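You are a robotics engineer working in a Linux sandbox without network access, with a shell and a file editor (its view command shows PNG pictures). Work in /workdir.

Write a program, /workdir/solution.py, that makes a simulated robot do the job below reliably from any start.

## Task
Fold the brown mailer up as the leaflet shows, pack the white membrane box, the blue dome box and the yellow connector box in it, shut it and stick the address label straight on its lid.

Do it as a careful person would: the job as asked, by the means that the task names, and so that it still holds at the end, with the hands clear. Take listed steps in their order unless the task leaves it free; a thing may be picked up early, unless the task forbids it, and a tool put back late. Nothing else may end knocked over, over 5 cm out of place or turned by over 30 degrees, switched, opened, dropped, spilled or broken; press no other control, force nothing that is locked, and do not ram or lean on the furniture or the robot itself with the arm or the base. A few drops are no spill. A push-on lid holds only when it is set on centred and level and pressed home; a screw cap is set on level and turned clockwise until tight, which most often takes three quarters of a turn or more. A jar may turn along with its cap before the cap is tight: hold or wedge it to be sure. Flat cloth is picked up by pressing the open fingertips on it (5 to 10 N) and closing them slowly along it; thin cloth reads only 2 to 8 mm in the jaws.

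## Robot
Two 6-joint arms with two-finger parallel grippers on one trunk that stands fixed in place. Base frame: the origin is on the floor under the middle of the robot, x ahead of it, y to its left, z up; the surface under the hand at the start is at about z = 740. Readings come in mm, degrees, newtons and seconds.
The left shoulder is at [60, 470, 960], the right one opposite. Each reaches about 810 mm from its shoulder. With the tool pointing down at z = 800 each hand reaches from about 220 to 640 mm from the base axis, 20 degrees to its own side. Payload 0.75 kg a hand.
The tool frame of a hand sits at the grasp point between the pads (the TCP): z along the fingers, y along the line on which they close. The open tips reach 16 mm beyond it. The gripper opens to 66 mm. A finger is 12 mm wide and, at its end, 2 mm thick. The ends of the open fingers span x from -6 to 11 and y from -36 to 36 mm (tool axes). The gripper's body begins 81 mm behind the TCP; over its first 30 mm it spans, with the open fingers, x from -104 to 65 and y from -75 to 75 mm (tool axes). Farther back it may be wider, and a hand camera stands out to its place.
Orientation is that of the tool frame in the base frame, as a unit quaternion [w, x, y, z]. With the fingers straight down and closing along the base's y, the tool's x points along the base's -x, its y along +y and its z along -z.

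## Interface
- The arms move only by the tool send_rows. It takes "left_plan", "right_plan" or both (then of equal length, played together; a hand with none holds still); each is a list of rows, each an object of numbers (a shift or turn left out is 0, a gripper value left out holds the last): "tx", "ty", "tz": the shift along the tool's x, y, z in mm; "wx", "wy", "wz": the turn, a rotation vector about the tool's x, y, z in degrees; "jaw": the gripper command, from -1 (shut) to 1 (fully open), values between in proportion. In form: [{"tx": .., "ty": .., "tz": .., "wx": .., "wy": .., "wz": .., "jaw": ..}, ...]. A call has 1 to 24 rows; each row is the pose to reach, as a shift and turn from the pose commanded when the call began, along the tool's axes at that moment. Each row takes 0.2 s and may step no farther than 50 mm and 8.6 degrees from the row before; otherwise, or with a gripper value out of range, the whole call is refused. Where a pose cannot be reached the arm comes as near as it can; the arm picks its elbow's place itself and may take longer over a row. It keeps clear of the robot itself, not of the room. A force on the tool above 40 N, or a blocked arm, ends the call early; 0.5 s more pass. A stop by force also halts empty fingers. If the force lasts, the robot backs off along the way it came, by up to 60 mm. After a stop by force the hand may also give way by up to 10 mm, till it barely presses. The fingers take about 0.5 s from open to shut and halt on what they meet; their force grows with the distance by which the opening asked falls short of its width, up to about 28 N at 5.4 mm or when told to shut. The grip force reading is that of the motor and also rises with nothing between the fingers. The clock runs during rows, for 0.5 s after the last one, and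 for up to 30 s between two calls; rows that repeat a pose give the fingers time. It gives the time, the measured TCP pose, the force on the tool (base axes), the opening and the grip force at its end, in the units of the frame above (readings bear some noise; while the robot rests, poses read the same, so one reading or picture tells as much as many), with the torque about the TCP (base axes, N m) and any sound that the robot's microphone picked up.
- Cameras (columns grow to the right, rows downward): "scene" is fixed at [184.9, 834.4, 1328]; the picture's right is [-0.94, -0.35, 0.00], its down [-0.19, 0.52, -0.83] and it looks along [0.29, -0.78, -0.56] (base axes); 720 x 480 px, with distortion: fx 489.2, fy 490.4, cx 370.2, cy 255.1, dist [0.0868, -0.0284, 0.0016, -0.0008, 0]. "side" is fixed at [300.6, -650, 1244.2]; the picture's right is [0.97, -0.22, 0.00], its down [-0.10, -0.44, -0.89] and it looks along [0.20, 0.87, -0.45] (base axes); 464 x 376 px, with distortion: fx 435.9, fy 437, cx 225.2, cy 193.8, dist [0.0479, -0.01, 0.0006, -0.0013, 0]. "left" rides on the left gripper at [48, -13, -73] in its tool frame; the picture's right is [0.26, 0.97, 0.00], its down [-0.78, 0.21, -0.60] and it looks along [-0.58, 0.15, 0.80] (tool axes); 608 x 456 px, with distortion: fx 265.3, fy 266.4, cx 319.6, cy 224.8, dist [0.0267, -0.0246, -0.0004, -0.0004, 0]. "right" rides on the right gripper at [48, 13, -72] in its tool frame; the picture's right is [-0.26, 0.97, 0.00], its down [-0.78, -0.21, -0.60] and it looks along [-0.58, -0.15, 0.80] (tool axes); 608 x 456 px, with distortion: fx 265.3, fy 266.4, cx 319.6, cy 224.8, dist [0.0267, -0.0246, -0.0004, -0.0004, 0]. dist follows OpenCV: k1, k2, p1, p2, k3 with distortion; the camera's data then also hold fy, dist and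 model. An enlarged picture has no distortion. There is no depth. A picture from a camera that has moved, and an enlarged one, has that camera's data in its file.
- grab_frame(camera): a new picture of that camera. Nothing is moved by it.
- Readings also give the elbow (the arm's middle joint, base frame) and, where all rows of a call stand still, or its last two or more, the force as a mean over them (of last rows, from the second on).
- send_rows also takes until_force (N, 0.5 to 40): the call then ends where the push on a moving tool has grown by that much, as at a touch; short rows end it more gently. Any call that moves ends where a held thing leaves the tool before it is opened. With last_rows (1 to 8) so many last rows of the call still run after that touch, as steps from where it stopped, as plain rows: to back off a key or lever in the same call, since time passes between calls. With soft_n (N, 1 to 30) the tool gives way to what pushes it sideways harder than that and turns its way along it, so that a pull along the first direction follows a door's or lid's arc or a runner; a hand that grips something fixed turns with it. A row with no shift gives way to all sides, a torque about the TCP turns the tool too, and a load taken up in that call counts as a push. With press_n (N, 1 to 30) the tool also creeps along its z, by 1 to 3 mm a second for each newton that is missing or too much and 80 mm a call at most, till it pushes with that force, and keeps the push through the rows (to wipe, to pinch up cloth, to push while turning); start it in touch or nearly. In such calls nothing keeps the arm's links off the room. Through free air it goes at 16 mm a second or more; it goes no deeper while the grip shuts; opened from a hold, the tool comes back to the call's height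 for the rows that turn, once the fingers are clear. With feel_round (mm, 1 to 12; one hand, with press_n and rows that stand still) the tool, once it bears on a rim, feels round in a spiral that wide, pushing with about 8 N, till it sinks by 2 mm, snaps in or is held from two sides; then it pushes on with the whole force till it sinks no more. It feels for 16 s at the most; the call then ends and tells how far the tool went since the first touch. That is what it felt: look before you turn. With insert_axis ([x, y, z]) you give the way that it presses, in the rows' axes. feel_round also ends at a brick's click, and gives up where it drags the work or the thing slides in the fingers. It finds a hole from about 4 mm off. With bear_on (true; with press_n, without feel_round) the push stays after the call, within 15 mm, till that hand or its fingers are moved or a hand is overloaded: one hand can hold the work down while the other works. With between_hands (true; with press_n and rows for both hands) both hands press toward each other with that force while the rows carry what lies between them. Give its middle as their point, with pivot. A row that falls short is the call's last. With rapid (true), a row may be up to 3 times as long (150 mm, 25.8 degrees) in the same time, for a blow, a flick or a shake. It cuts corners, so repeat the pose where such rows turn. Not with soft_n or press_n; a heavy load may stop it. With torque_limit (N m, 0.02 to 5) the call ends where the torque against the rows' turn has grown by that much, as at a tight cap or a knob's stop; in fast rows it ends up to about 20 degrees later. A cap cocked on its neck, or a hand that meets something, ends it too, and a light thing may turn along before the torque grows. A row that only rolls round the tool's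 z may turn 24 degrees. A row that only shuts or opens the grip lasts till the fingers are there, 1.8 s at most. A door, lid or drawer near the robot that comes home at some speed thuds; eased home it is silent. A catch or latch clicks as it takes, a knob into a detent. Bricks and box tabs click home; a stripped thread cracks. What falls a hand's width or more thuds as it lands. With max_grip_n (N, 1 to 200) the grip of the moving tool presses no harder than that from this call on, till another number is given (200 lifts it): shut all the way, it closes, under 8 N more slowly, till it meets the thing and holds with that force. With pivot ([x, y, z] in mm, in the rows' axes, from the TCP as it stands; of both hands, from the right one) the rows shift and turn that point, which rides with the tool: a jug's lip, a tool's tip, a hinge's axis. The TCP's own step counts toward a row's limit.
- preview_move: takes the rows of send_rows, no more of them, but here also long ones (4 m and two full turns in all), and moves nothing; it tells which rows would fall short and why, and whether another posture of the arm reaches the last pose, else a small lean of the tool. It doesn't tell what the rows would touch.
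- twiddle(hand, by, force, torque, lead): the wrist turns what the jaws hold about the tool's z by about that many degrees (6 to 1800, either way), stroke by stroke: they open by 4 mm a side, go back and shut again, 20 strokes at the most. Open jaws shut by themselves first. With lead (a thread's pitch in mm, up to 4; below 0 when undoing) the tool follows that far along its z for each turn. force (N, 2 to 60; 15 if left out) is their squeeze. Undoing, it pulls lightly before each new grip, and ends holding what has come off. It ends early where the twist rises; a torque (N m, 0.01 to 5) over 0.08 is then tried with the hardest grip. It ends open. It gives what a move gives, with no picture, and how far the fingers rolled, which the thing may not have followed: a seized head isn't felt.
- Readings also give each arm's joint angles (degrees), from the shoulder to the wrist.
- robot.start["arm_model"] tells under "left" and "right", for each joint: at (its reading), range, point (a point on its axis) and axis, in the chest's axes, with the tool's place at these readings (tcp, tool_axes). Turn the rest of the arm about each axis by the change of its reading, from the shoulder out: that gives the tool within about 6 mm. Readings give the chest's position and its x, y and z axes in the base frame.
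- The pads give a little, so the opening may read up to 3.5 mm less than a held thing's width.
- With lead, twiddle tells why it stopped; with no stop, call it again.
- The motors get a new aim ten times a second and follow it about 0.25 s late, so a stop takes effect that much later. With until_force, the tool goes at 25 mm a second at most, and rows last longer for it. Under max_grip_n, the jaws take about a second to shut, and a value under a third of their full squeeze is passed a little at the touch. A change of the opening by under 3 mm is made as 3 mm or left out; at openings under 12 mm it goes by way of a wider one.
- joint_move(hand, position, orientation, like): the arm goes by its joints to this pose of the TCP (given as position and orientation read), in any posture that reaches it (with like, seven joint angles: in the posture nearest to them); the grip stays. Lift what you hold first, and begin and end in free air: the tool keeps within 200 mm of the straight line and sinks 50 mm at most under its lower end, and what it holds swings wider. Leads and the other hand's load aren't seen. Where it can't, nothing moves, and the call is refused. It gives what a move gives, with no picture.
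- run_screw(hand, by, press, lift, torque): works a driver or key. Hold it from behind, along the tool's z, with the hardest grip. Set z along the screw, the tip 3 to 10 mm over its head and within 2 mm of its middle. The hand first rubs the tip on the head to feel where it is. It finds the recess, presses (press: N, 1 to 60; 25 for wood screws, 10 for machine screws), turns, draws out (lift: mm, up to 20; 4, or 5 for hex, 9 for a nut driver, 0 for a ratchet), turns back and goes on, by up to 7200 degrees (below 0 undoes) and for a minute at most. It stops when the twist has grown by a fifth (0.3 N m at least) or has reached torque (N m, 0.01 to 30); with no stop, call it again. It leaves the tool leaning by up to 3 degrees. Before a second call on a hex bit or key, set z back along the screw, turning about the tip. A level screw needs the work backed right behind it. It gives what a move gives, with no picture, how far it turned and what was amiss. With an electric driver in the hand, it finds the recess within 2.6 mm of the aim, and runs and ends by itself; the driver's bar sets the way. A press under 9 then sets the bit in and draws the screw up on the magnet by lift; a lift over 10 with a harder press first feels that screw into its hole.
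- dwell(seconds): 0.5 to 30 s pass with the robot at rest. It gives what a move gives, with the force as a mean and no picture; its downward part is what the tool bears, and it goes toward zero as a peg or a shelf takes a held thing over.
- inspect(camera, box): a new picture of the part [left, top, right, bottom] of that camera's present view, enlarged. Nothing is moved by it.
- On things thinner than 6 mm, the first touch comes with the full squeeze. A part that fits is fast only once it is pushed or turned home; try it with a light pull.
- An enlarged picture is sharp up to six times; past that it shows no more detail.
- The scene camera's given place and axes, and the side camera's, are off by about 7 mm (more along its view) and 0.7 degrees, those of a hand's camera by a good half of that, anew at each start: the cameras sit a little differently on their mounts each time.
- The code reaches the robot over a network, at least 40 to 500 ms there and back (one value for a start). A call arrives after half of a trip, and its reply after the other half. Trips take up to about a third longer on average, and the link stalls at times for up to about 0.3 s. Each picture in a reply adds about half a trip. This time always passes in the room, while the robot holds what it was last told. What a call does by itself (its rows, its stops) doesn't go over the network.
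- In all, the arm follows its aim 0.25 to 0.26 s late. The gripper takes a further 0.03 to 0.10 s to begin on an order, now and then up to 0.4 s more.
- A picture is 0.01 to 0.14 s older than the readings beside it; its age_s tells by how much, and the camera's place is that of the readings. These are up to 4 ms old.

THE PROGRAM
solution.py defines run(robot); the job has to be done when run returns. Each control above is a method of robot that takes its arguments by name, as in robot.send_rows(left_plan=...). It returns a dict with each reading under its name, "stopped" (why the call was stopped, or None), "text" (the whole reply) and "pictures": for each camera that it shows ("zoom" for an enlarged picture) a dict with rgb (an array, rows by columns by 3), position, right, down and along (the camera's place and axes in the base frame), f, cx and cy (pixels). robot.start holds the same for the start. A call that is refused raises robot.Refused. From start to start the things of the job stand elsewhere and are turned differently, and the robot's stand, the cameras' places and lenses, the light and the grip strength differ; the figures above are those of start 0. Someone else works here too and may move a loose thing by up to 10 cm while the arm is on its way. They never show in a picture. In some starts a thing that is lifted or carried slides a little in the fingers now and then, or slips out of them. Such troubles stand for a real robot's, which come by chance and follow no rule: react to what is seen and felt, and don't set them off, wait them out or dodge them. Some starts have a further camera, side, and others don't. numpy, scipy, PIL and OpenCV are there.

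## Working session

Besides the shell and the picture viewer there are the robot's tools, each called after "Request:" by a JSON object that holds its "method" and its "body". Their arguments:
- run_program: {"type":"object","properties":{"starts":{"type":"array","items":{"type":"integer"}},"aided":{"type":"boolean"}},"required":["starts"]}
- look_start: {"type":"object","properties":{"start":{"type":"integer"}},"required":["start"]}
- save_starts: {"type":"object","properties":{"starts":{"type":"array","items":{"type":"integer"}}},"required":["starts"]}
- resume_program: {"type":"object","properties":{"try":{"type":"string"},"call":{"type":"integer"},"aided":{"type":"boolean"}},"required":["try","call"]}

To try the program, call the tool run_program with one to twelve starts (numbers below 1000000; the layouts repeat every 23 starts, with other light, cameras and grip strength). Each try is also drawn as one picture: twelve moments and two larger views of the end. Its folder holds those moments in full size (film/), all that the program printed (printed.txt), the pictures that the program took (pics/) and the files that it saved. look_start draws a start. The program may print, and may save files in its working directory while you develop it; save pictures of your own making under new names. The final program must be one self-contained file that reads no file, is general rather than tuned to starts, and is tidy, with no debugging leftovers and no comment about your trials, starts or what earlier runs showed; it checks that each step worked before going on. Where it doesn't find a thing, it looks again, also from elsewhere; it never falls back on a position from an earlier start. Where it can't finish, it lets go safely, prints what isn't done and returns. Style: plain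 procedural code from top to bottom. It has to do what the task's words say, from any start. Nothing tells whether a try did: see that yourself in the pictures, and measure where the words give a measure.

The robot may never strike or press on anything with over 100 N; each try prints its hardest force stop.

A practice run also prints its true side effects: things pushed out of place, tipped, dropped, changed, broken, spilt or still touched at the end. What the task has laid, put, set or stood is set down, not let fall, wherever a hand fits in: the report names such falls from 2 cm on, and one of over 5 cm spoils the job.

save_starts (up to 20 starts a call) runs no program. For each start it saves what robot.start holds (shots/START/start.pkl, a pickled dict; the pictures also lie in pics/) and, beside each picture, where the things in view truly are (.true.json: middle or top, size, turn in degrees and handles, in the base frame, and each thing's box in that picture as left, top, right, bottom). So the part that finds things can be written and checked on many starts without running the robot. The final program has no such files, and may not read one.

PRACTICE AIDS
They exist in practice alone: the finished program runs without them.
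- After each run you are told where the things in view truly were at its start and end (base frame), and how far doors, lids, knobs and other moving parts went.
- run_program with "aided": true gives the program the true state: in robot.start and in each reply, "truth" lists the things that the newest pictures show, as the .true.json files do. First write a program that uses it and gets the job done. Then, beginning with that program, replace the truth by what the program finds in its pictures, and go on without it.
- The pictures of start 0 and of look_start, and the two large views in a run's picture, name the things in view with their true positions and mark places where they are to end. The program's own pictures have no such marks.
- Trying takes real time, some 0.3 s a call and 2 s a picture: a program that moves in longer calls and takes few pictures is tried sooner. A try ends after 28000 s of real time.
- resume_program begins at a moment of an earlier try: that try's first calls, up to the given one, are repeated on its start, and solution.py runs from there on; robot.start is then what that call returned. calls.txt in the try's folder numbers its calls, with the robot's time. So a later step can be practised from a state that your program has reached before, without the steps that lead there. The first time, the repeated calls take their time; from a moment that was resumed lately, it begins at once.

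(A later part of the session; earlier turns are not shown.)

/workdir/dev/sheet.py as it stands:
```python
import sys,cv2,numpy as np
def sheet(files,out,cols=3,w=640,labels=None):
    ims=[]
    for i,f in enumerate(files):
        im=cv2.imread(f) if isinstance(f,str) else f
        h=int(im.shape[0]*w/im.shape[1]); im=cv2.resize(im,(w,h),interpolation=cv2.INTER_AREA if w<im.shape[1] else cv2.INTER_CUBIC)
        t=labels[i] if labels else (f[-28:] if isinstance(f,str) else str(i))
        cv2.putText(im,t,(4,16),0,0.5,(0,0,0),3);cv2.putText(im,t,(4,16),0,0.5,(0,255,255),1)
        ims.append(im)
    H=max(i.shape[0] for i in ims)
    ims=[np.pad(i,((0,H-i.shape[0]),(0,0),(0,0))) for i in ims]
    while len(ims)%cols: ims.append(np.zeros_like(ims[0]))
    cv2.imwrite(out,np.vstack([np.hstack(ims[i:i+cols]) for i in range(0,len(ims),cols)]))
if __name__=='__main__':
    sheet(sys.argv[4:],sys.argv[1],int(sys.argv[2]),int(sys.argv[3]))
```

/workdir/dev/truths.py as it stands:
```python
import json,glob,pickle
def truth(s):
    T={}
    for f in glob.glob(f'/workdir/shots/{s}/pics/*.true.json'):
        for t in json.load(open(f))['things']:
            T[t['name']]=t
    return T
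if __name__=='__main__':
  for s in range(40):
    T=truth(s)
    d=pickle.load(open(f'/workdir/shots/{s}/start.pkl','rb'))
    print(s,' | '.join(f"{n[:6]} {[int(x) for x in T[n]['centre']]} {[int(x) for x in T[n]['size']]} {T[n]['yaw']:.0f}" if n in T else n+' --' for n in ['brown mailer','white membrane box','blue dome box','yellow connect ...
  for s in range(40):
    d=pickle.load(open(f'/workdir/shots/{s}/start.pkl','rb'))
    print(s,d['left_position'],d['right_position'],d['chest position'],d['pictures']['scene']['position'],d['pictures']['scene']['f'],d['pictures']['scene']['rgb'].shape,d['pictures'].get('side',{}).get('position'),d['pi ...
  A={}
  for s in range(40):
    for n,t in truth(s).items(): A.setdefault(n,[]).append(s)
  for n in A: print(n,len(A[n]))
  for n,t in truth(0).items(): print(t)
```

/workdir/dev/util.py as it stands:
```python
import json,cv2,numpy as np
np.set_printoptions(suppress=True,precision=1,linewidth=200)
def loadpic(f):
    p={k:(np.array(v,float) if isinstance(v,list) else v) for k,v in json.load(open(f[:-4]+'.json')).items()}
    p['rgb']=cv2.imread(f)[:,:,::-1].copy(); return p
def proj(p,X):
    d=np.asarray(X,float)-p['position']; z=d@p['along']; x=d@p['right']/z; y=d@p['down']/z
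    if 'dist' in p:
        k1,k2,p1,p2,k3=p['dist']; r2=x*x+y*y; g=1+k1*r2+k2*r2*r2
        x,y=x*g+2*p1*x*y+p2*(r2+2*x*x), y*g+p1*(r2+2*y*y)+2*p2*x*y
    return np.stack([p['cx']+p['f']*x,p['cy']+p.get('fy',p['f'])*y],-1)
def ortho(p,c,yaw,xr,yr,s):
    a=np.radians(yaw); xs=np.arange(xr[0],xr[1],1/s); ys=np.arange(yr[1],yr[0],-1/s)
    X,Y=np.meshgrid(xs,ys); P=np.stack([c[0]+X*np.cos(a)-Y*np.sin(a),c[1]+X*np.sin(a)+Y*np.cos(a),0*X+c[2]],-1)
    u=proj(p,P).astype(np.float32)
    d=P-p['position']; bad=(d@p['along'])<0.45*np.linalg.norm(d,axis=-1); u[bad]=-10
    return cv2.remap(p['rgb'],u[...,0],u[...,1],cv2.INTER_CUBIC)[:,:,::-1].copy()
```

View /workdir/tmp/blank.png

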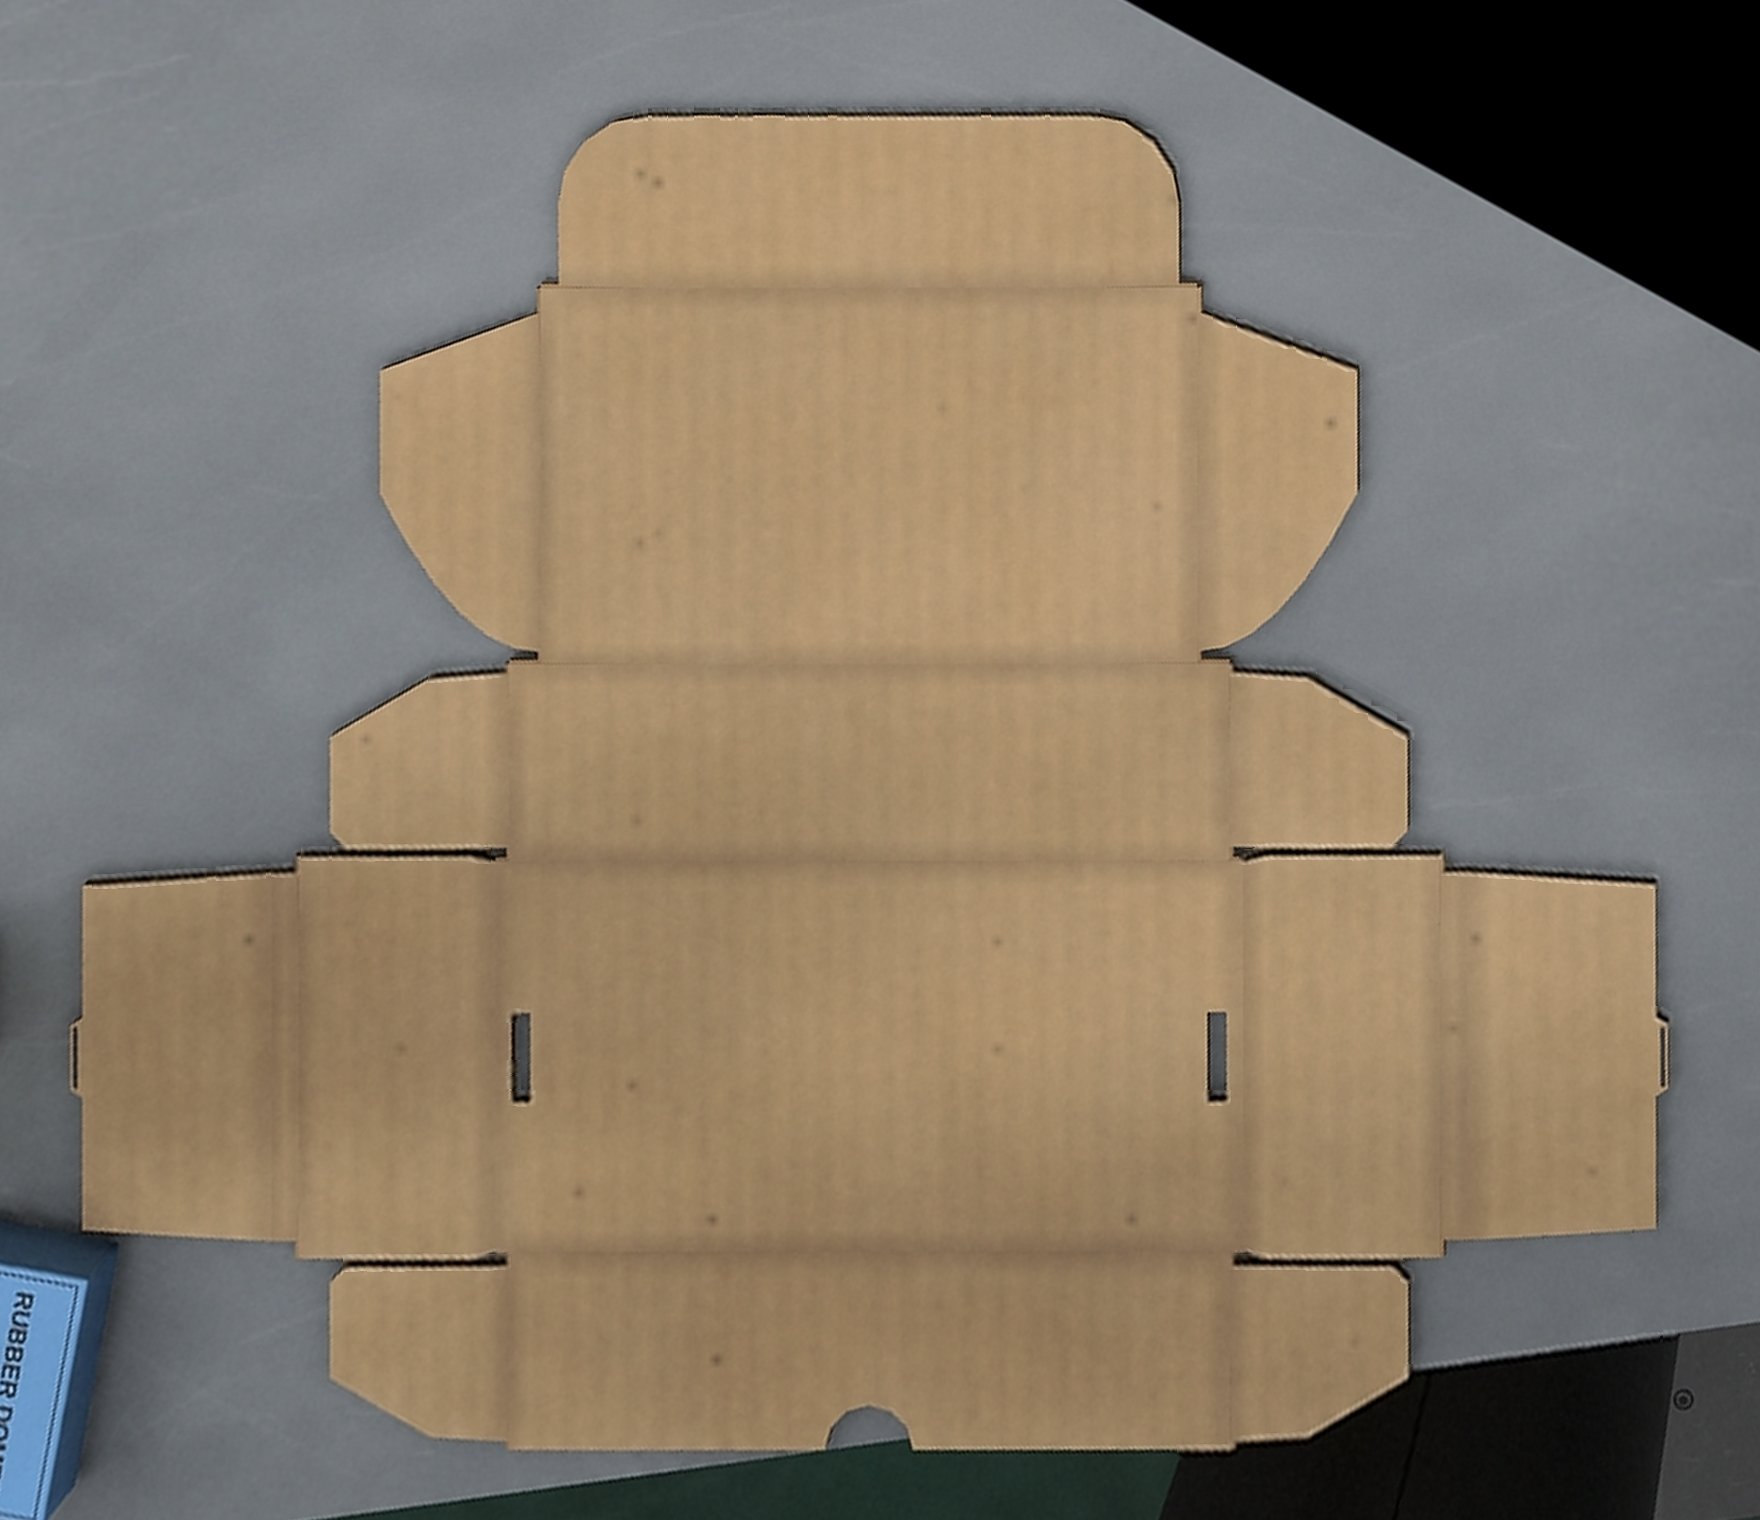

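View /workdir/tmp/a.png

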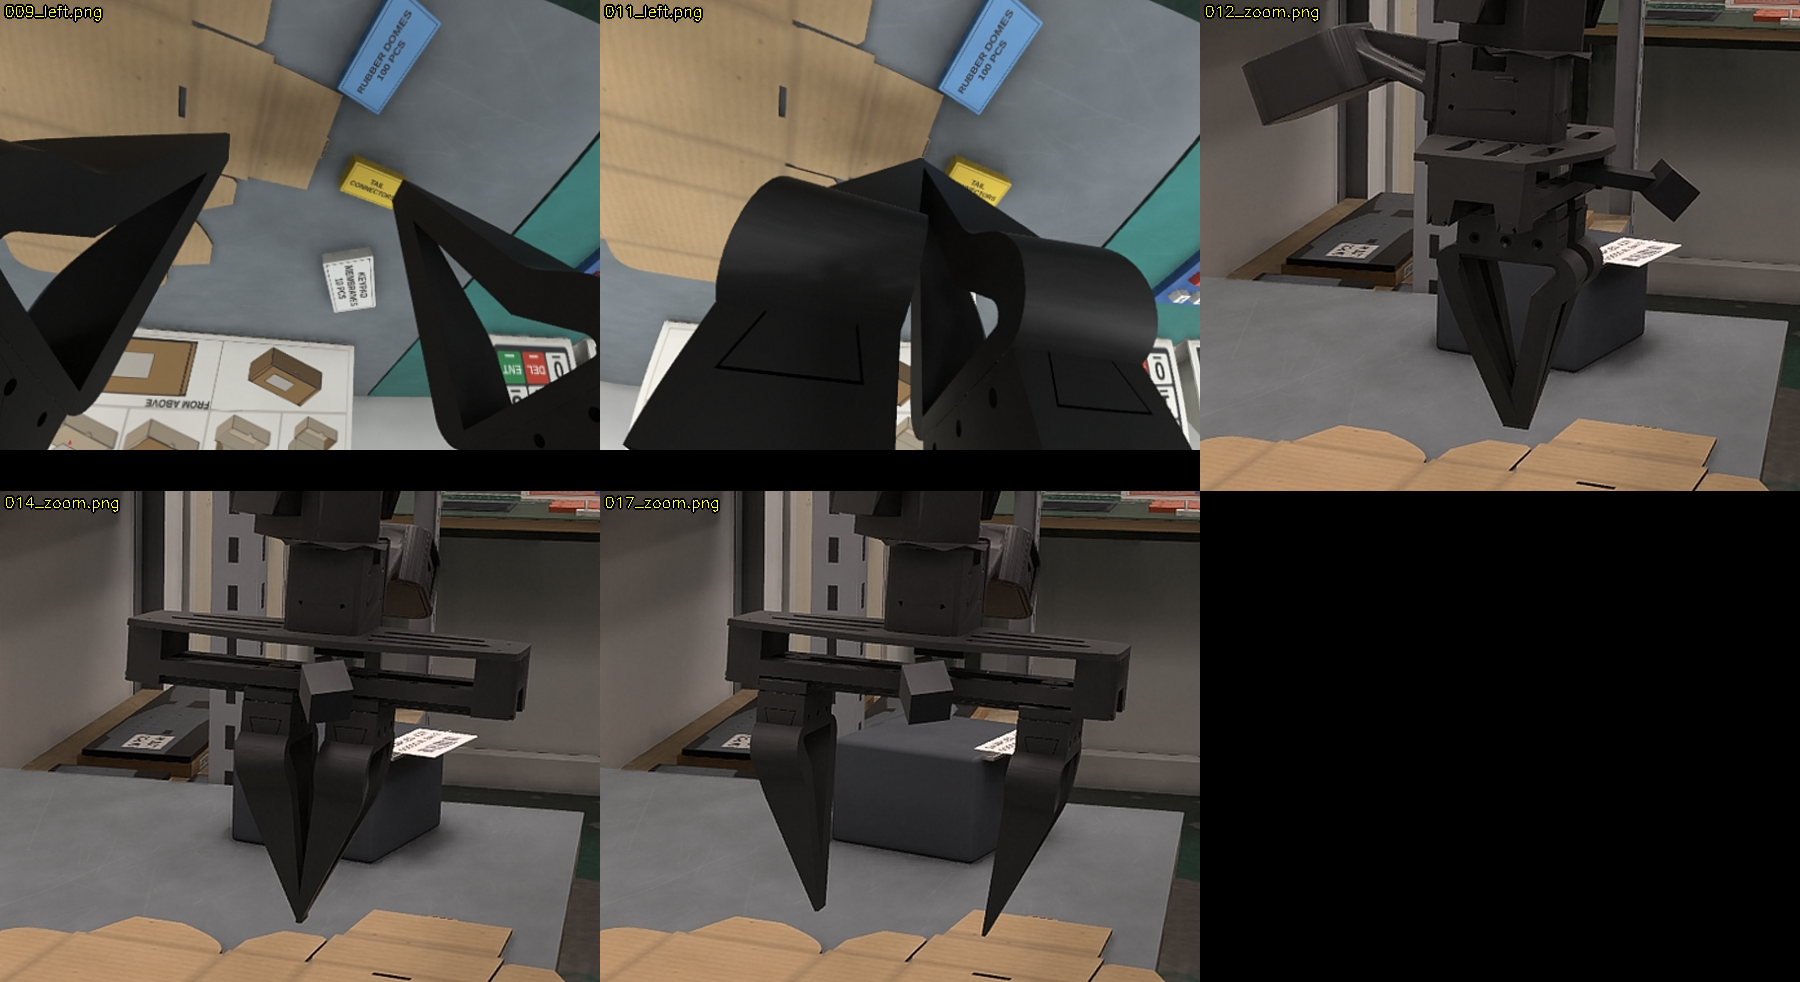

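```bash
cd /workdir
cat > dev/kin.py <<'E'
import numpy as np
from scipy.spatial.transform import Rotation as Rot
SHOULDER={'left':np.array([60.,470,960]),'right':np.array([60.,-470,960])}
SIDE={'left':-1,'right':1}
def rot(axis,deg):
    axis={'x':[1,0,0],'y':[0,1,0],'z':[0,0,1]}[axis] if isinstance(axis,str) else axis
    return Rot.from_rotvec(np.radians(deg)*np.asarray(axis,float)/np.linalg.norm(axis)).as_matrix()
def rv(R): return Rot.from_matrix(R).as_rotvec(degrees=True)
def unrv(v): return Rot.from_rotvec(v,degrees=True).as_matrix()
def pose(p,R):
    T=np.eye(4);T[:3,:3]=R;T[:3,3]=p;return T
TOOL0=rot('y',90)
UP=np.hypot(59.55,300); UA=np.degrees(np.arctan2(59.55,300))
def fk(h,q):
    s=SIDE[h]; R=rot('z',s*q[0])@rot('y',q[1]); p=SHOULDER[h]+R@[59.55,0,300]
    R=R@rot('y',q[2]-90); p=p+R@[300,0,0]
    R=R@rot('x',s*q[3])@rot('y',q[4])@rot('x',s*q[5])
    return pose(p+R@[199.8,0,0],R@TOOL0)
def ik(h,T,near=None):
    s=SIDE[h]; w=T[:3,3]-199.8*T[:3,2]-SHOULDER[h]
    a=np.degrees(np.arctan2(w[1],w[0])); d=min(np.linalg.norm(w),UP+300-1e-6)
    lean=np.degrees(np.arctan2(np.hypot(w[0],w[1]),w[2]))
    q1=lean-np.degrees(np.arccos((UP*UP+d*d-9e4)/(2*UP*d)))-UA
    q2=180-np.degrees(np.arccos((UP*UP+9e4-d*d)/(600*UP)))+UA
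    W=(rot('z',a)@rot('y',q1+q2-90)).T@T[:3,:3]@TOOL0.T
    e=Rot.from_matrix(W).as_euler('XYX',degrees=True)
    q=np.array([s*a,q1,q2,s*e[0],e[1],s*e[2]])
    if near is not None:
        for i in (3,5): q[i]=near[i]+(q[i]-near[i]+180)%360-180
    return q
def read(r,h):
    o=r[h+'_orientation']; return pose(r[h+'_position'],Rot.from_quat([*o[1:],o[0]]).as_matrix())
def joints(r,h): return np.delete(np.array(r[h+'_joint angles']),2)
def down(spin=0,tilt=0,az=0):
    "fingers down, turned by spin about the vertical, then leant so that they point toward az"
    return rot([np.sin(np.radians(az)),-np.cos(np.radians(az)),0],tilt)@rot('z',spin)@rot('y',180)
def quat(R):
    q=Rot.from_matrix(R).as_quat(); return [float(v) for v in (q[3],*q[:3])]
def mix(A,B,f):
    return pose(A[:3,3]+f*(B[:3,3]-A[:3,3]),A[:3,:3]@unrv(f*rv(A[:3,:3].T@B[:3,:3])))
def row(C,T,jaw=None):
    D=np.linalg.inv(C)@T
    r=dict(zip(('tx','ty','tz','wx','wy','wz'),map(float,[*D[:3,3],*rv(D[:3,:3])])))
    if jaw is not None: r['jaw']=float(jaw)
    return r
E
python3 - <<'E'
import sys,pickle; sys.path.insert(0,'/workdir/dev')
from kin import *
np.set_printoptions(suppress=True,precision=2)
for s in (0,3,7):
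  r=pickle.load(open(f'/workdir/shots/{s}/start.pkl','rb'))
  for h in SIDE:
    T=read(r,h);F=fk(h,np.delete(r['arm_model'][h]['at'],2)); print(T[:3,3]-F[:3,3],rv(T[:3,:3]@F[:3,:3].T),ik(h,T)-joints(r,h))
print(down(0,30,0)[:,2])
E
cat > solution.py <<'E'
import sys,pickle,time
sys.path.insert(0,'/workdir/dev')
from kin import *
def run(robot):
    t0=time.time()
    m=[t for t in robot.start['truth'] if t['name']=='brown mailer'][0]
    c=np.array(m['centre'])+rot('z',m['yaw'])@[0,40,0]
    rng=np.random.default_rng(1)
    cmd={};log=[]
    home={h:pose([330,-SIDE[h]*330,950],down()) for h in SIDE}
    for h in SIDE:
        r=robot.joint_move(hand=h,position=list(home[h][:3,3]),orientation=quat(home[h][:3,:3])); cmd[h]=home[h]
        print(r['t'],r[h+'_position'])
    def go(h,T):
        D=np.linalg.inv(cmd[h])@T
        n=int(max(np.linalg.norm(D[:3,3])/45,np.linalg.norm(rv(D[:3,:3]))/8.3))+1
        r=robot.send_rows(**{h+'_plan':[row(cmd[h],mix(cmd[h],T,(i+1)/n)) for i in range(n)]})
        if r['stopped']: print(r['stopped'])
        log.append(dict(h=h,frm=cmd[h],cmd=T,r=r,n=n)); cmd[h]=T
    for h in SIDE:
        k=0
        while k<12:
            az=SIDE[h]*50+rng.uniform(-70,70)
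            R=down(SIDE[h]*50+rng.uniform(-100,100),rng.uniform(0,50),az)
            look=R@np.array([-0.25,0,1]); look/=np.linalg.norm(look)
            p=c+np.r_[rng.uniform(-50,50,2),0]-look*rng.uniform(90,200)
            T=pose(p,R);q=ik(h,T)
            if p[2]<830 or q[2]<30 or q[1]>62 or abs(q[5])>150 or not 25<q[4]<115 or np.linalg.norm(rv(R@cmd[h][:3,:3].T))>110 or look[2]>-0.65: continue
            k+=1
            go(h,T)
            log[-1]['pic']=robot.grab_frame(camera=h)['pictures'][h]
            log[-1]['r2']=robot.dwell(seconds=0.5)
        go(h,home[h])
    pickle.dump((robot.start,log),open('log.pkl','wb'))
    print(time.time()-t0)
E
```

```text
[-0.17  0.23  0.03] [ 0.05 -0.05  0.01] [-0.01 -0.07  0.08 -0.05 -0.01  0.07]
[ 0.01 -0.01 -0.04] [ 0.04 -0.11 -0.  ] [ 0.04 -0.15  0.29 -0.03 -0.22  0.02]
[-0.16  0.07  0.45] [-0.06 -0.12  0.07] [ 0.06 -0.11  0.06 -0.   -0.08  0.05]
[0.03 0.15 0.1 ] [-0.06 -0.08  0.05] [ 0.    0.02 -0.15 -0.09  0.05  0.04]
[ 0.1   0.02 -0.05] [-0.05 -0.12  0.  ] [-0.02 -0.11  0.13 -0.05 -0.21  0.06]
[0.11 0.2  0.14] [-0.02 -0.03  0.03] [-0.    0.   -0.1  -0.07  0.09 -0.05]
[ 0.5   0.   -0.87]
```

Request:
{"method": "run_program", "body": {"starts": [14,12,18], "aided": true}}

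```text
start 14: the program ran to its end; ended at 91 s after 76 calls; force stops 0; side effects: none; picture: runs/006_start14/film.png
truly, at the start (base frame, mm): brown mailer middle [382.0, 21.0, 741.0], turned -98.0 degrees; white membrane box middle [571.0, 288.0, 748.0], turned 22.0 degrees; brown mailer inside top [386.0, 20.0, 743.0], turned -98.0 degrees; blue dome box middle [337.0, 240.0, 748.0], turned 162.0 degrees; yellow connector box middle [430.0, 267.0, 748.0], turned 77.0 degrees; address label middle [390.0, -335.0, 815.0], turned -106.0 degrees; brown mailer left inner wall middle [406.0, 192.0, 741.0], turned to 0.0 degrees (shut 90.0, open 0.0); brown mailer left wall top middle [402.0, 165.0, 741.0], turned to 0.0 degrees (shut 90.0, open 0.0); brown mailer left outer wall middle [398.0, 138.0, 741.0], turned to -0.0 degrees (shut 90.0, open 0.0); brown mailer left front ear middle [326.0, 140.0, 741.0], turned to -0.0 degrees (shut 90.0, open 0.0); brown mailer left back ear middle [468.0, 121.0, 741.0], turned to 0.0 degrees (shut 90.0, open 0.0); brown mailer front wall middle [310.0, 31.0, 741.0], turned to 0.0 degrees (shut 90.0, open 0.0); brown mailer left lid wing middle [540.0, 100.0, 741.0], turned to 0.0 degrees (shut 90.0, open 0.0); brown mailer back wall middle [455.0, 11.0, 741.0], turned to -0.0 degrees (shut 90.0, open 0.0); brown mailer right front ear middle [297.0, -79.0, 741.0], turned to -0.0 degrees (shut 90.0, open 0.0); brown mailer right outer wall middle [367.0, -96.0, 741.0], turned to -0.0 degrees (shut 90.0, open 0.0)
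truly, at the end (base frame, mm): brown mailer middle [382.0, 21.0, 741.0], turned -98.0 degrees; white membrane box middle [571.0, 288.0, 748.0], turned 22.0 degrees; brown mailer inside top [386.0, 20.0, 743.0], turned -98.0 degrees; blue dome box middle [337.0, 240.0, 748.0], turned 162.0 degrees; yellow connector box middle [430.0, 267.0, 748.0], turned 77.0 degrees; address label middle [390.0, -335.0, 815.0], turned -106.0 degrees; label feeder middle [449.0, -352.0, 777.0], turned -106.0 degrees; brown mailer left inner wall middle [406.0, 192.0, 741.0], turned to 0.0 degrees (shut 90.0, open 0.0); brown mailer left wall top middle [402.0, 165.0, 741.0], turned to 0.0 degrees (shut 90.0, open 0.0); brown mailer right inner wall middle [359.0, -151.0, 741.0], turned to 0.0 degrees (shut 90.0, open 0.0); brown mailer left front ear middle [326.0, 140.0, 741.0], turned to -0.0 degrees (shut 90.0, open 0.0); brown mailer left outer wall middle [398.0, 138.0, 741.0], turned to -0.0 degrees (shut 90.0, open 0.0); brown mailer right wall top middle [363.0, -124.0, 741.0], turned to 0.0 degrees (shut 90.0, open 0.0); brown mailer right outer wall middle [367.0, -96.0, 741.0], turned to -0.0 degrees (shut 90.0, open 0.0); brown mailer left back ear middle [468.0, 121.0, 741.0], turned to 0.0 degrees (shut 90.0, open 0.0); brown mailer right front ear middle [297.0, -79.0, 741.0], turned to -0.0 degrees (shut 90.0, open 0.0)
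truly, parts that move: brown mailer left inner wall turns from 90 (shut) to 0 (open) degrees: 0 at the start, 0 to 0 on the way, 0 at the end; brown mailer left wall top turns from 90 (shut) to 0 (open) degrees: 0 at the start, 0 to 0 on the way, 0 at the end; brown mailer left outer wall turns from 90 (shut) to 0 (open) degrees: -0 at the start, -0 to -0 on the way, -0 at the end; brown mailer left front ear turns from 90 (shut) to 0 (open) degrees: -0 at the start, -0 to -0 on the way, -0 at the end; brown mailer left back ear turns from 90 (shut) to 0 (open) degrees: 0 at the start, 0 to 0 on the way, 0 at the end; brown mailer front wall turns from 90 (shut) to 0 (open) degrees: 0 at the start, 0 to 0 on the way, 0 at the end; brown mailer left lid wing turns from 90 (shut) to 0 (open) degrees: 0 at the start, 0 to 0 on the way, 0 at the end; brown mailer back wall turns from 90 (shut) to 0 (open) degrees: -0 at the start, -0 to -0 on the way, -0 at the end
1.4 [328.6, 329.4, 944.3]
3.5 [329.5, -329.1, 944.5]
155.72606921195984

start 12: the program ran to its end; ended at 87 s after 76 calls; force stops 0; side effects: none; picture: runs/006_start12/film.png
truly, at the start (base frame, mm): brown mailer middle [395.0, 18.0, 741.0], turned -88.0 degrees; white membrane box middle [310.0, 208.0, 748.0], turned -102.0 degrees; brown mailer inside top [399.0, 18.0, 743.0], turned -88.0 degrees; blue dome box middle [494.0, 276.0, 748.0], turned -14.0 degrees; yellow connector box middle [623.0, 177.0, 748.0], turned -95.0 degrees; address label middle [299.0, -358.0, 815.0], turned -80.0 degrees; brown mailer right front ear middle [328.0, -95.0, 741.0], turned to -0.0 degrees (shut 90.0, open 0.0); brown mailer right outer wall middle [400.0, -100.0, 741.0],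 turned to -0.0 degrees (shut 90.0, open 0.0); brown mailer right wall top middle [401.0, -128.0, 741.0], turned to 0.0 degrees (shut 90.0, open 0.0); brown mailer right inner wall middle [402.0, -155.0, 741.0], turned to 0.0 degrees (shut 90.0, open 0.0); brown mailer front wall middle [322.0, 15.0, 741.0], turned to 0.0 degrees (shut 90.0, open 0.0); brown mailer right back ear middle [471.0, -90.0, 741.0], turned to 0.0 degrees (shut 90.0, open 0.0); brown mailer back wall middle [468.0, 21.0, 741.0], turned to -0.0 degrees (shut 90.0, open 0.0); brown mailer left inner wall middle [388.0, 191.0, 741.0], turned to 0.0 degrees (shut 90.0, open 0.0); brown mailer left wall top middle [389.0, 164.0, 741.0], turned to 0.0 degrees (shut 90.0, open 0.0); brown mailer right lid wing middle [544.0, -76.0, 741.0], turned to 0.0 degrees (shut 90.0, open 0.0)
truly, at the end (base frame, mm): brown mailer middle [395.0, 18.0, 741.0], turned -88.0 degrees; white membrane box middle [310.0, 208.0, 748.0], turned -102.0 degrees; brown mailer inside top [399.0, 18.0, 743.0], turned -88.0 degrees; blue dome box middle [494.0, 276.0, 748.0], turned -14.0 degrees; yellow connector box middle [623.0, 177.0, 748.0], turned -95.0 degrees; address label middle [299.0, -358.0, 815.0], turned -80.0 degrees; label feeder middle [359.0, -348.0, 777.0], turned -80.0 degrees; brown mailer left inner wall middle [388.0, 191.0, 741.0], turned to 0.0 degrees (shut 90.0, open 0.0); brown mailer left wall top middle [389.0, 164.0, 741.0], turned to 0.0 degrees (shut 90.0, open 0.0); brown mailer right inner wall middle [402.0, -155.0, 741.0], turned to 0.0 degrees (shut 90.0, open 0.0); brown mailer left outer wall middle [390.0, 136.0, 741.0], turned to -0.0 degrees (shut 90.0, open 0.0); brown mailer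 left front ear middle [319.0, 126.0, 741.0], turned to -0.0 degrees (shut 90.0, open 0.0); brown mailer right wall top middle [401.0, -128.0, 741.0], turned to 0.0 degrees (shut 90.0, open 0.0); brown mailer right front ear middle [328.0, -95.0, 741.0], turned to -0.0 degrees (shut 90.0, open 0.0); brown mailer right outer wall middle [400.0, -100.0, 741.0], turned to -0.0 degrees (shut 90.0, open 0.0); brown mailer left back ear middle [462.0, 131.0, 741.0], turned to 0.0 degrees (shut 90.0, open 0.0)
truly, parts that move: brown mailer right front ear turns from 90 (shut) to 0 (open) degrees: -0 at the start, -0 to -0 on the way, -0 at the end; brown mailer right outer wall turns from 90 (shut) to 0 (open) degrees: -0 at the start, -0 to -0 on the way, -0 at the end; brown mailer right wall top turns from 90 (shut) to 0 (open) degrees: 0 at the start, 0 to 0 on the way, 0 at the end; brown mailer right inner wall turns from 90 (shut) to 0 (open) degrees: 0 at the start, 0 to 0 on the way, 0 at the end; brown mailer front wall turns from 90 (shut) to 0 (open) degrees: 0 at the start, 0 to 0 on the way, 0 at the end; brown mailer right back ear turns from 90 (shut) to 0 (open) degrees: 0 at the start, 0 to 0 on the way, 0 at the end; brown mailer back wall turns from 90 (shut) to 0 (open) degrees: -0 at the start, -0 to -0 on the way, -0 at the end; brown mailer left inner wall turns from 90 (shut) to 0 (open) degrees: 0 at the start, 0 to 0 on the way, 0 at the end
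1.5 [329.4, 330.2, 943.7]
3.3 [329.2, -328.8, 944.2]
149.65497994422913

start 18: the program ran to its end; ended at 99 s after 76 calls; force stops 0; side effects: none; picture: runs/006_start18/film.png
truly, at the start (base frame, mm): brown mailer middle [399.0, -23.0, 741.0], turned -111.0 degrees; white membrane box middle [474.0, 304.0, 748.0], turned 34.0 degrees; brown mailer inside top [402.0, -24.0, 743.0], turned -111.0 degrees; blue dome box middle [606.0, 303.0, 748.0], turned -61.0 degrees; yellow connector box middle [591.0, 102.0, 748.0], turned -124.0 degrees; address label middle [392.0, -356.0, 815.0], turned -75.0 degrees; brown mailer right outer wall middle [357.0, -133.0, 741.0], turned to -0.0 degrees (shut 90.0, open 0.0); brown mailer right front ear middle [292.0, -101.0, 741.0], turned to -0.0 degrees (shut 90.0, open 0.0); brown mailer right wall top middle [347.0, -159.0, 741.0], turned to 0.0 degrees (shut 90.0, open 0.0); brown mailer left inner wall middle [460.0, 139.0, 741.0], turned to 0.0 degrees (shut 90.0, open 0.0); brown mailer right inner wall middle [337.0, -184.0, 741.0], turned to 0.0 degrees (shut 90.0, open 0.0); brown mailer right back ear middle [426.0, -152.0, 741.0], turned to 0.0 degrees (shut 90.0, open 0.0); brown mailer front wall middle [331.0, 3.0, 741.0], turned to 0.0 degrees (shut 90.0, open 0.0); brown mailer left wall top middle [451.0, 113.0, 741.0], turned to 0.0 degrees (shut 90.0, open 0.0); brown mailer back wall middle [467.0, -49.0, 741.0], turned to -0.0 degrees (shut 90.0, open 0.0); brown mailer left front ear middle [371.0, 106.0, 741.0], turned to -0.0 degrees (shut 90.0, open 0.0)
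truly, at the end (base frame, mm): brown mailer middle [399.0, -23.0, 741.0], turned -111.0 degrees; white membrane box middle [474.0, 304.0, 748.0], turned 34.0 degrees; brown mailer inside top [402.0, -24.0, 743.0], turned -111.0 degrees; blue dome box middle [606.0, 303.0, 748.0], turned -61.0 degrees; yellow connector box middle [591.0, 102.0, 748.0], turned -124.0 degrees; address label middle [392.0, -356.0, 815.0], turned -75.0 degrees; label feeder middle [451.0, -341.0, 777.0], turned -75.0 degrees; brown mailer right inner wall middle [337.0, -184.0, 741.0], turned to 0.0 degrees (shut 90.0, open 0.0); brown mailer right wall top middle [347.0, -159.0, 741.0], turned to 0.0 degrees (shut 90.0, open 0.0); brown mailer right outer wall middle [357.0, -133.0, 741.0], turned to -0.0 degrees (shut 90.0, open 0.0); brown mailer right back ear middle [426.0, -152.0, 741.0], turned to 0.0 degrees (shut 90.0, open 0.0); brown mailer right front ear middle [292.0, -101.0, 741.0], turned to -0.0 degrees (shut 90.0, open 0.0); brown mailer right lid wing middle [499.0, -168.0, 741.0], turned to 0.0 degrees (shut 90.0, open 0.0); brown mailer left front ear middle [371.0, 106.0, 741.0], turned to -0.0 degrees (shut 90.0, open 0.0); brown mailer left inner wall middle [460.0, 139.0, 741.0], turned to 0.0 degrees (shut 90.0, open 0.0); brown mailer left wall top middle [451.0, 113.0, 741.0], turned to 0.0 degrees (shut 90.0, open 0.0)
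truly, parts that move: brown mailer right outer wall turns from 90 (shut) to 0 (open) degrees: -0 at the start, -0 to -0 on the way, -0 at the end; brown mailer right front ear turns from 90 (shut) to 0 (open) degrees: -0 at the start, -0 to -0 on the way, -0 at the end; brown mailer right wall top turns from 90 (shut) to 0 (open) degrees: 0 at the start, 0 to 0 on the way, 0 at the end; brown mailer left inner wall turns from 90 (shut) to 0 (open) degrees: 0 at the start, 0 to 0 on the way, 0 at the end; brown mailer right inner wall turns from 90 (shut) to 0 (open) degrees: 0 at the start, 0 to 0 on the way, 0 at the end; brown mailer right back ear turns from 90 (shut) to 0 (open) degrees: 0 at the start, 0 to 0 on the way, 0 at the end; brown mailer front wall turns from 90 (shut) to 0 (open) degrees: 0 at the start, 0 to 0 on the way, 0 at the end; brown mailer left wall top turns from 90 (shut) to 0 (open) degrees: 0 at the start, 0 to 0 on the way, 0 at the end
1.6 [330.5, 331.5, 943.9]
3.5 [328.5, -329.1, 944.0]
167.642235994339
```

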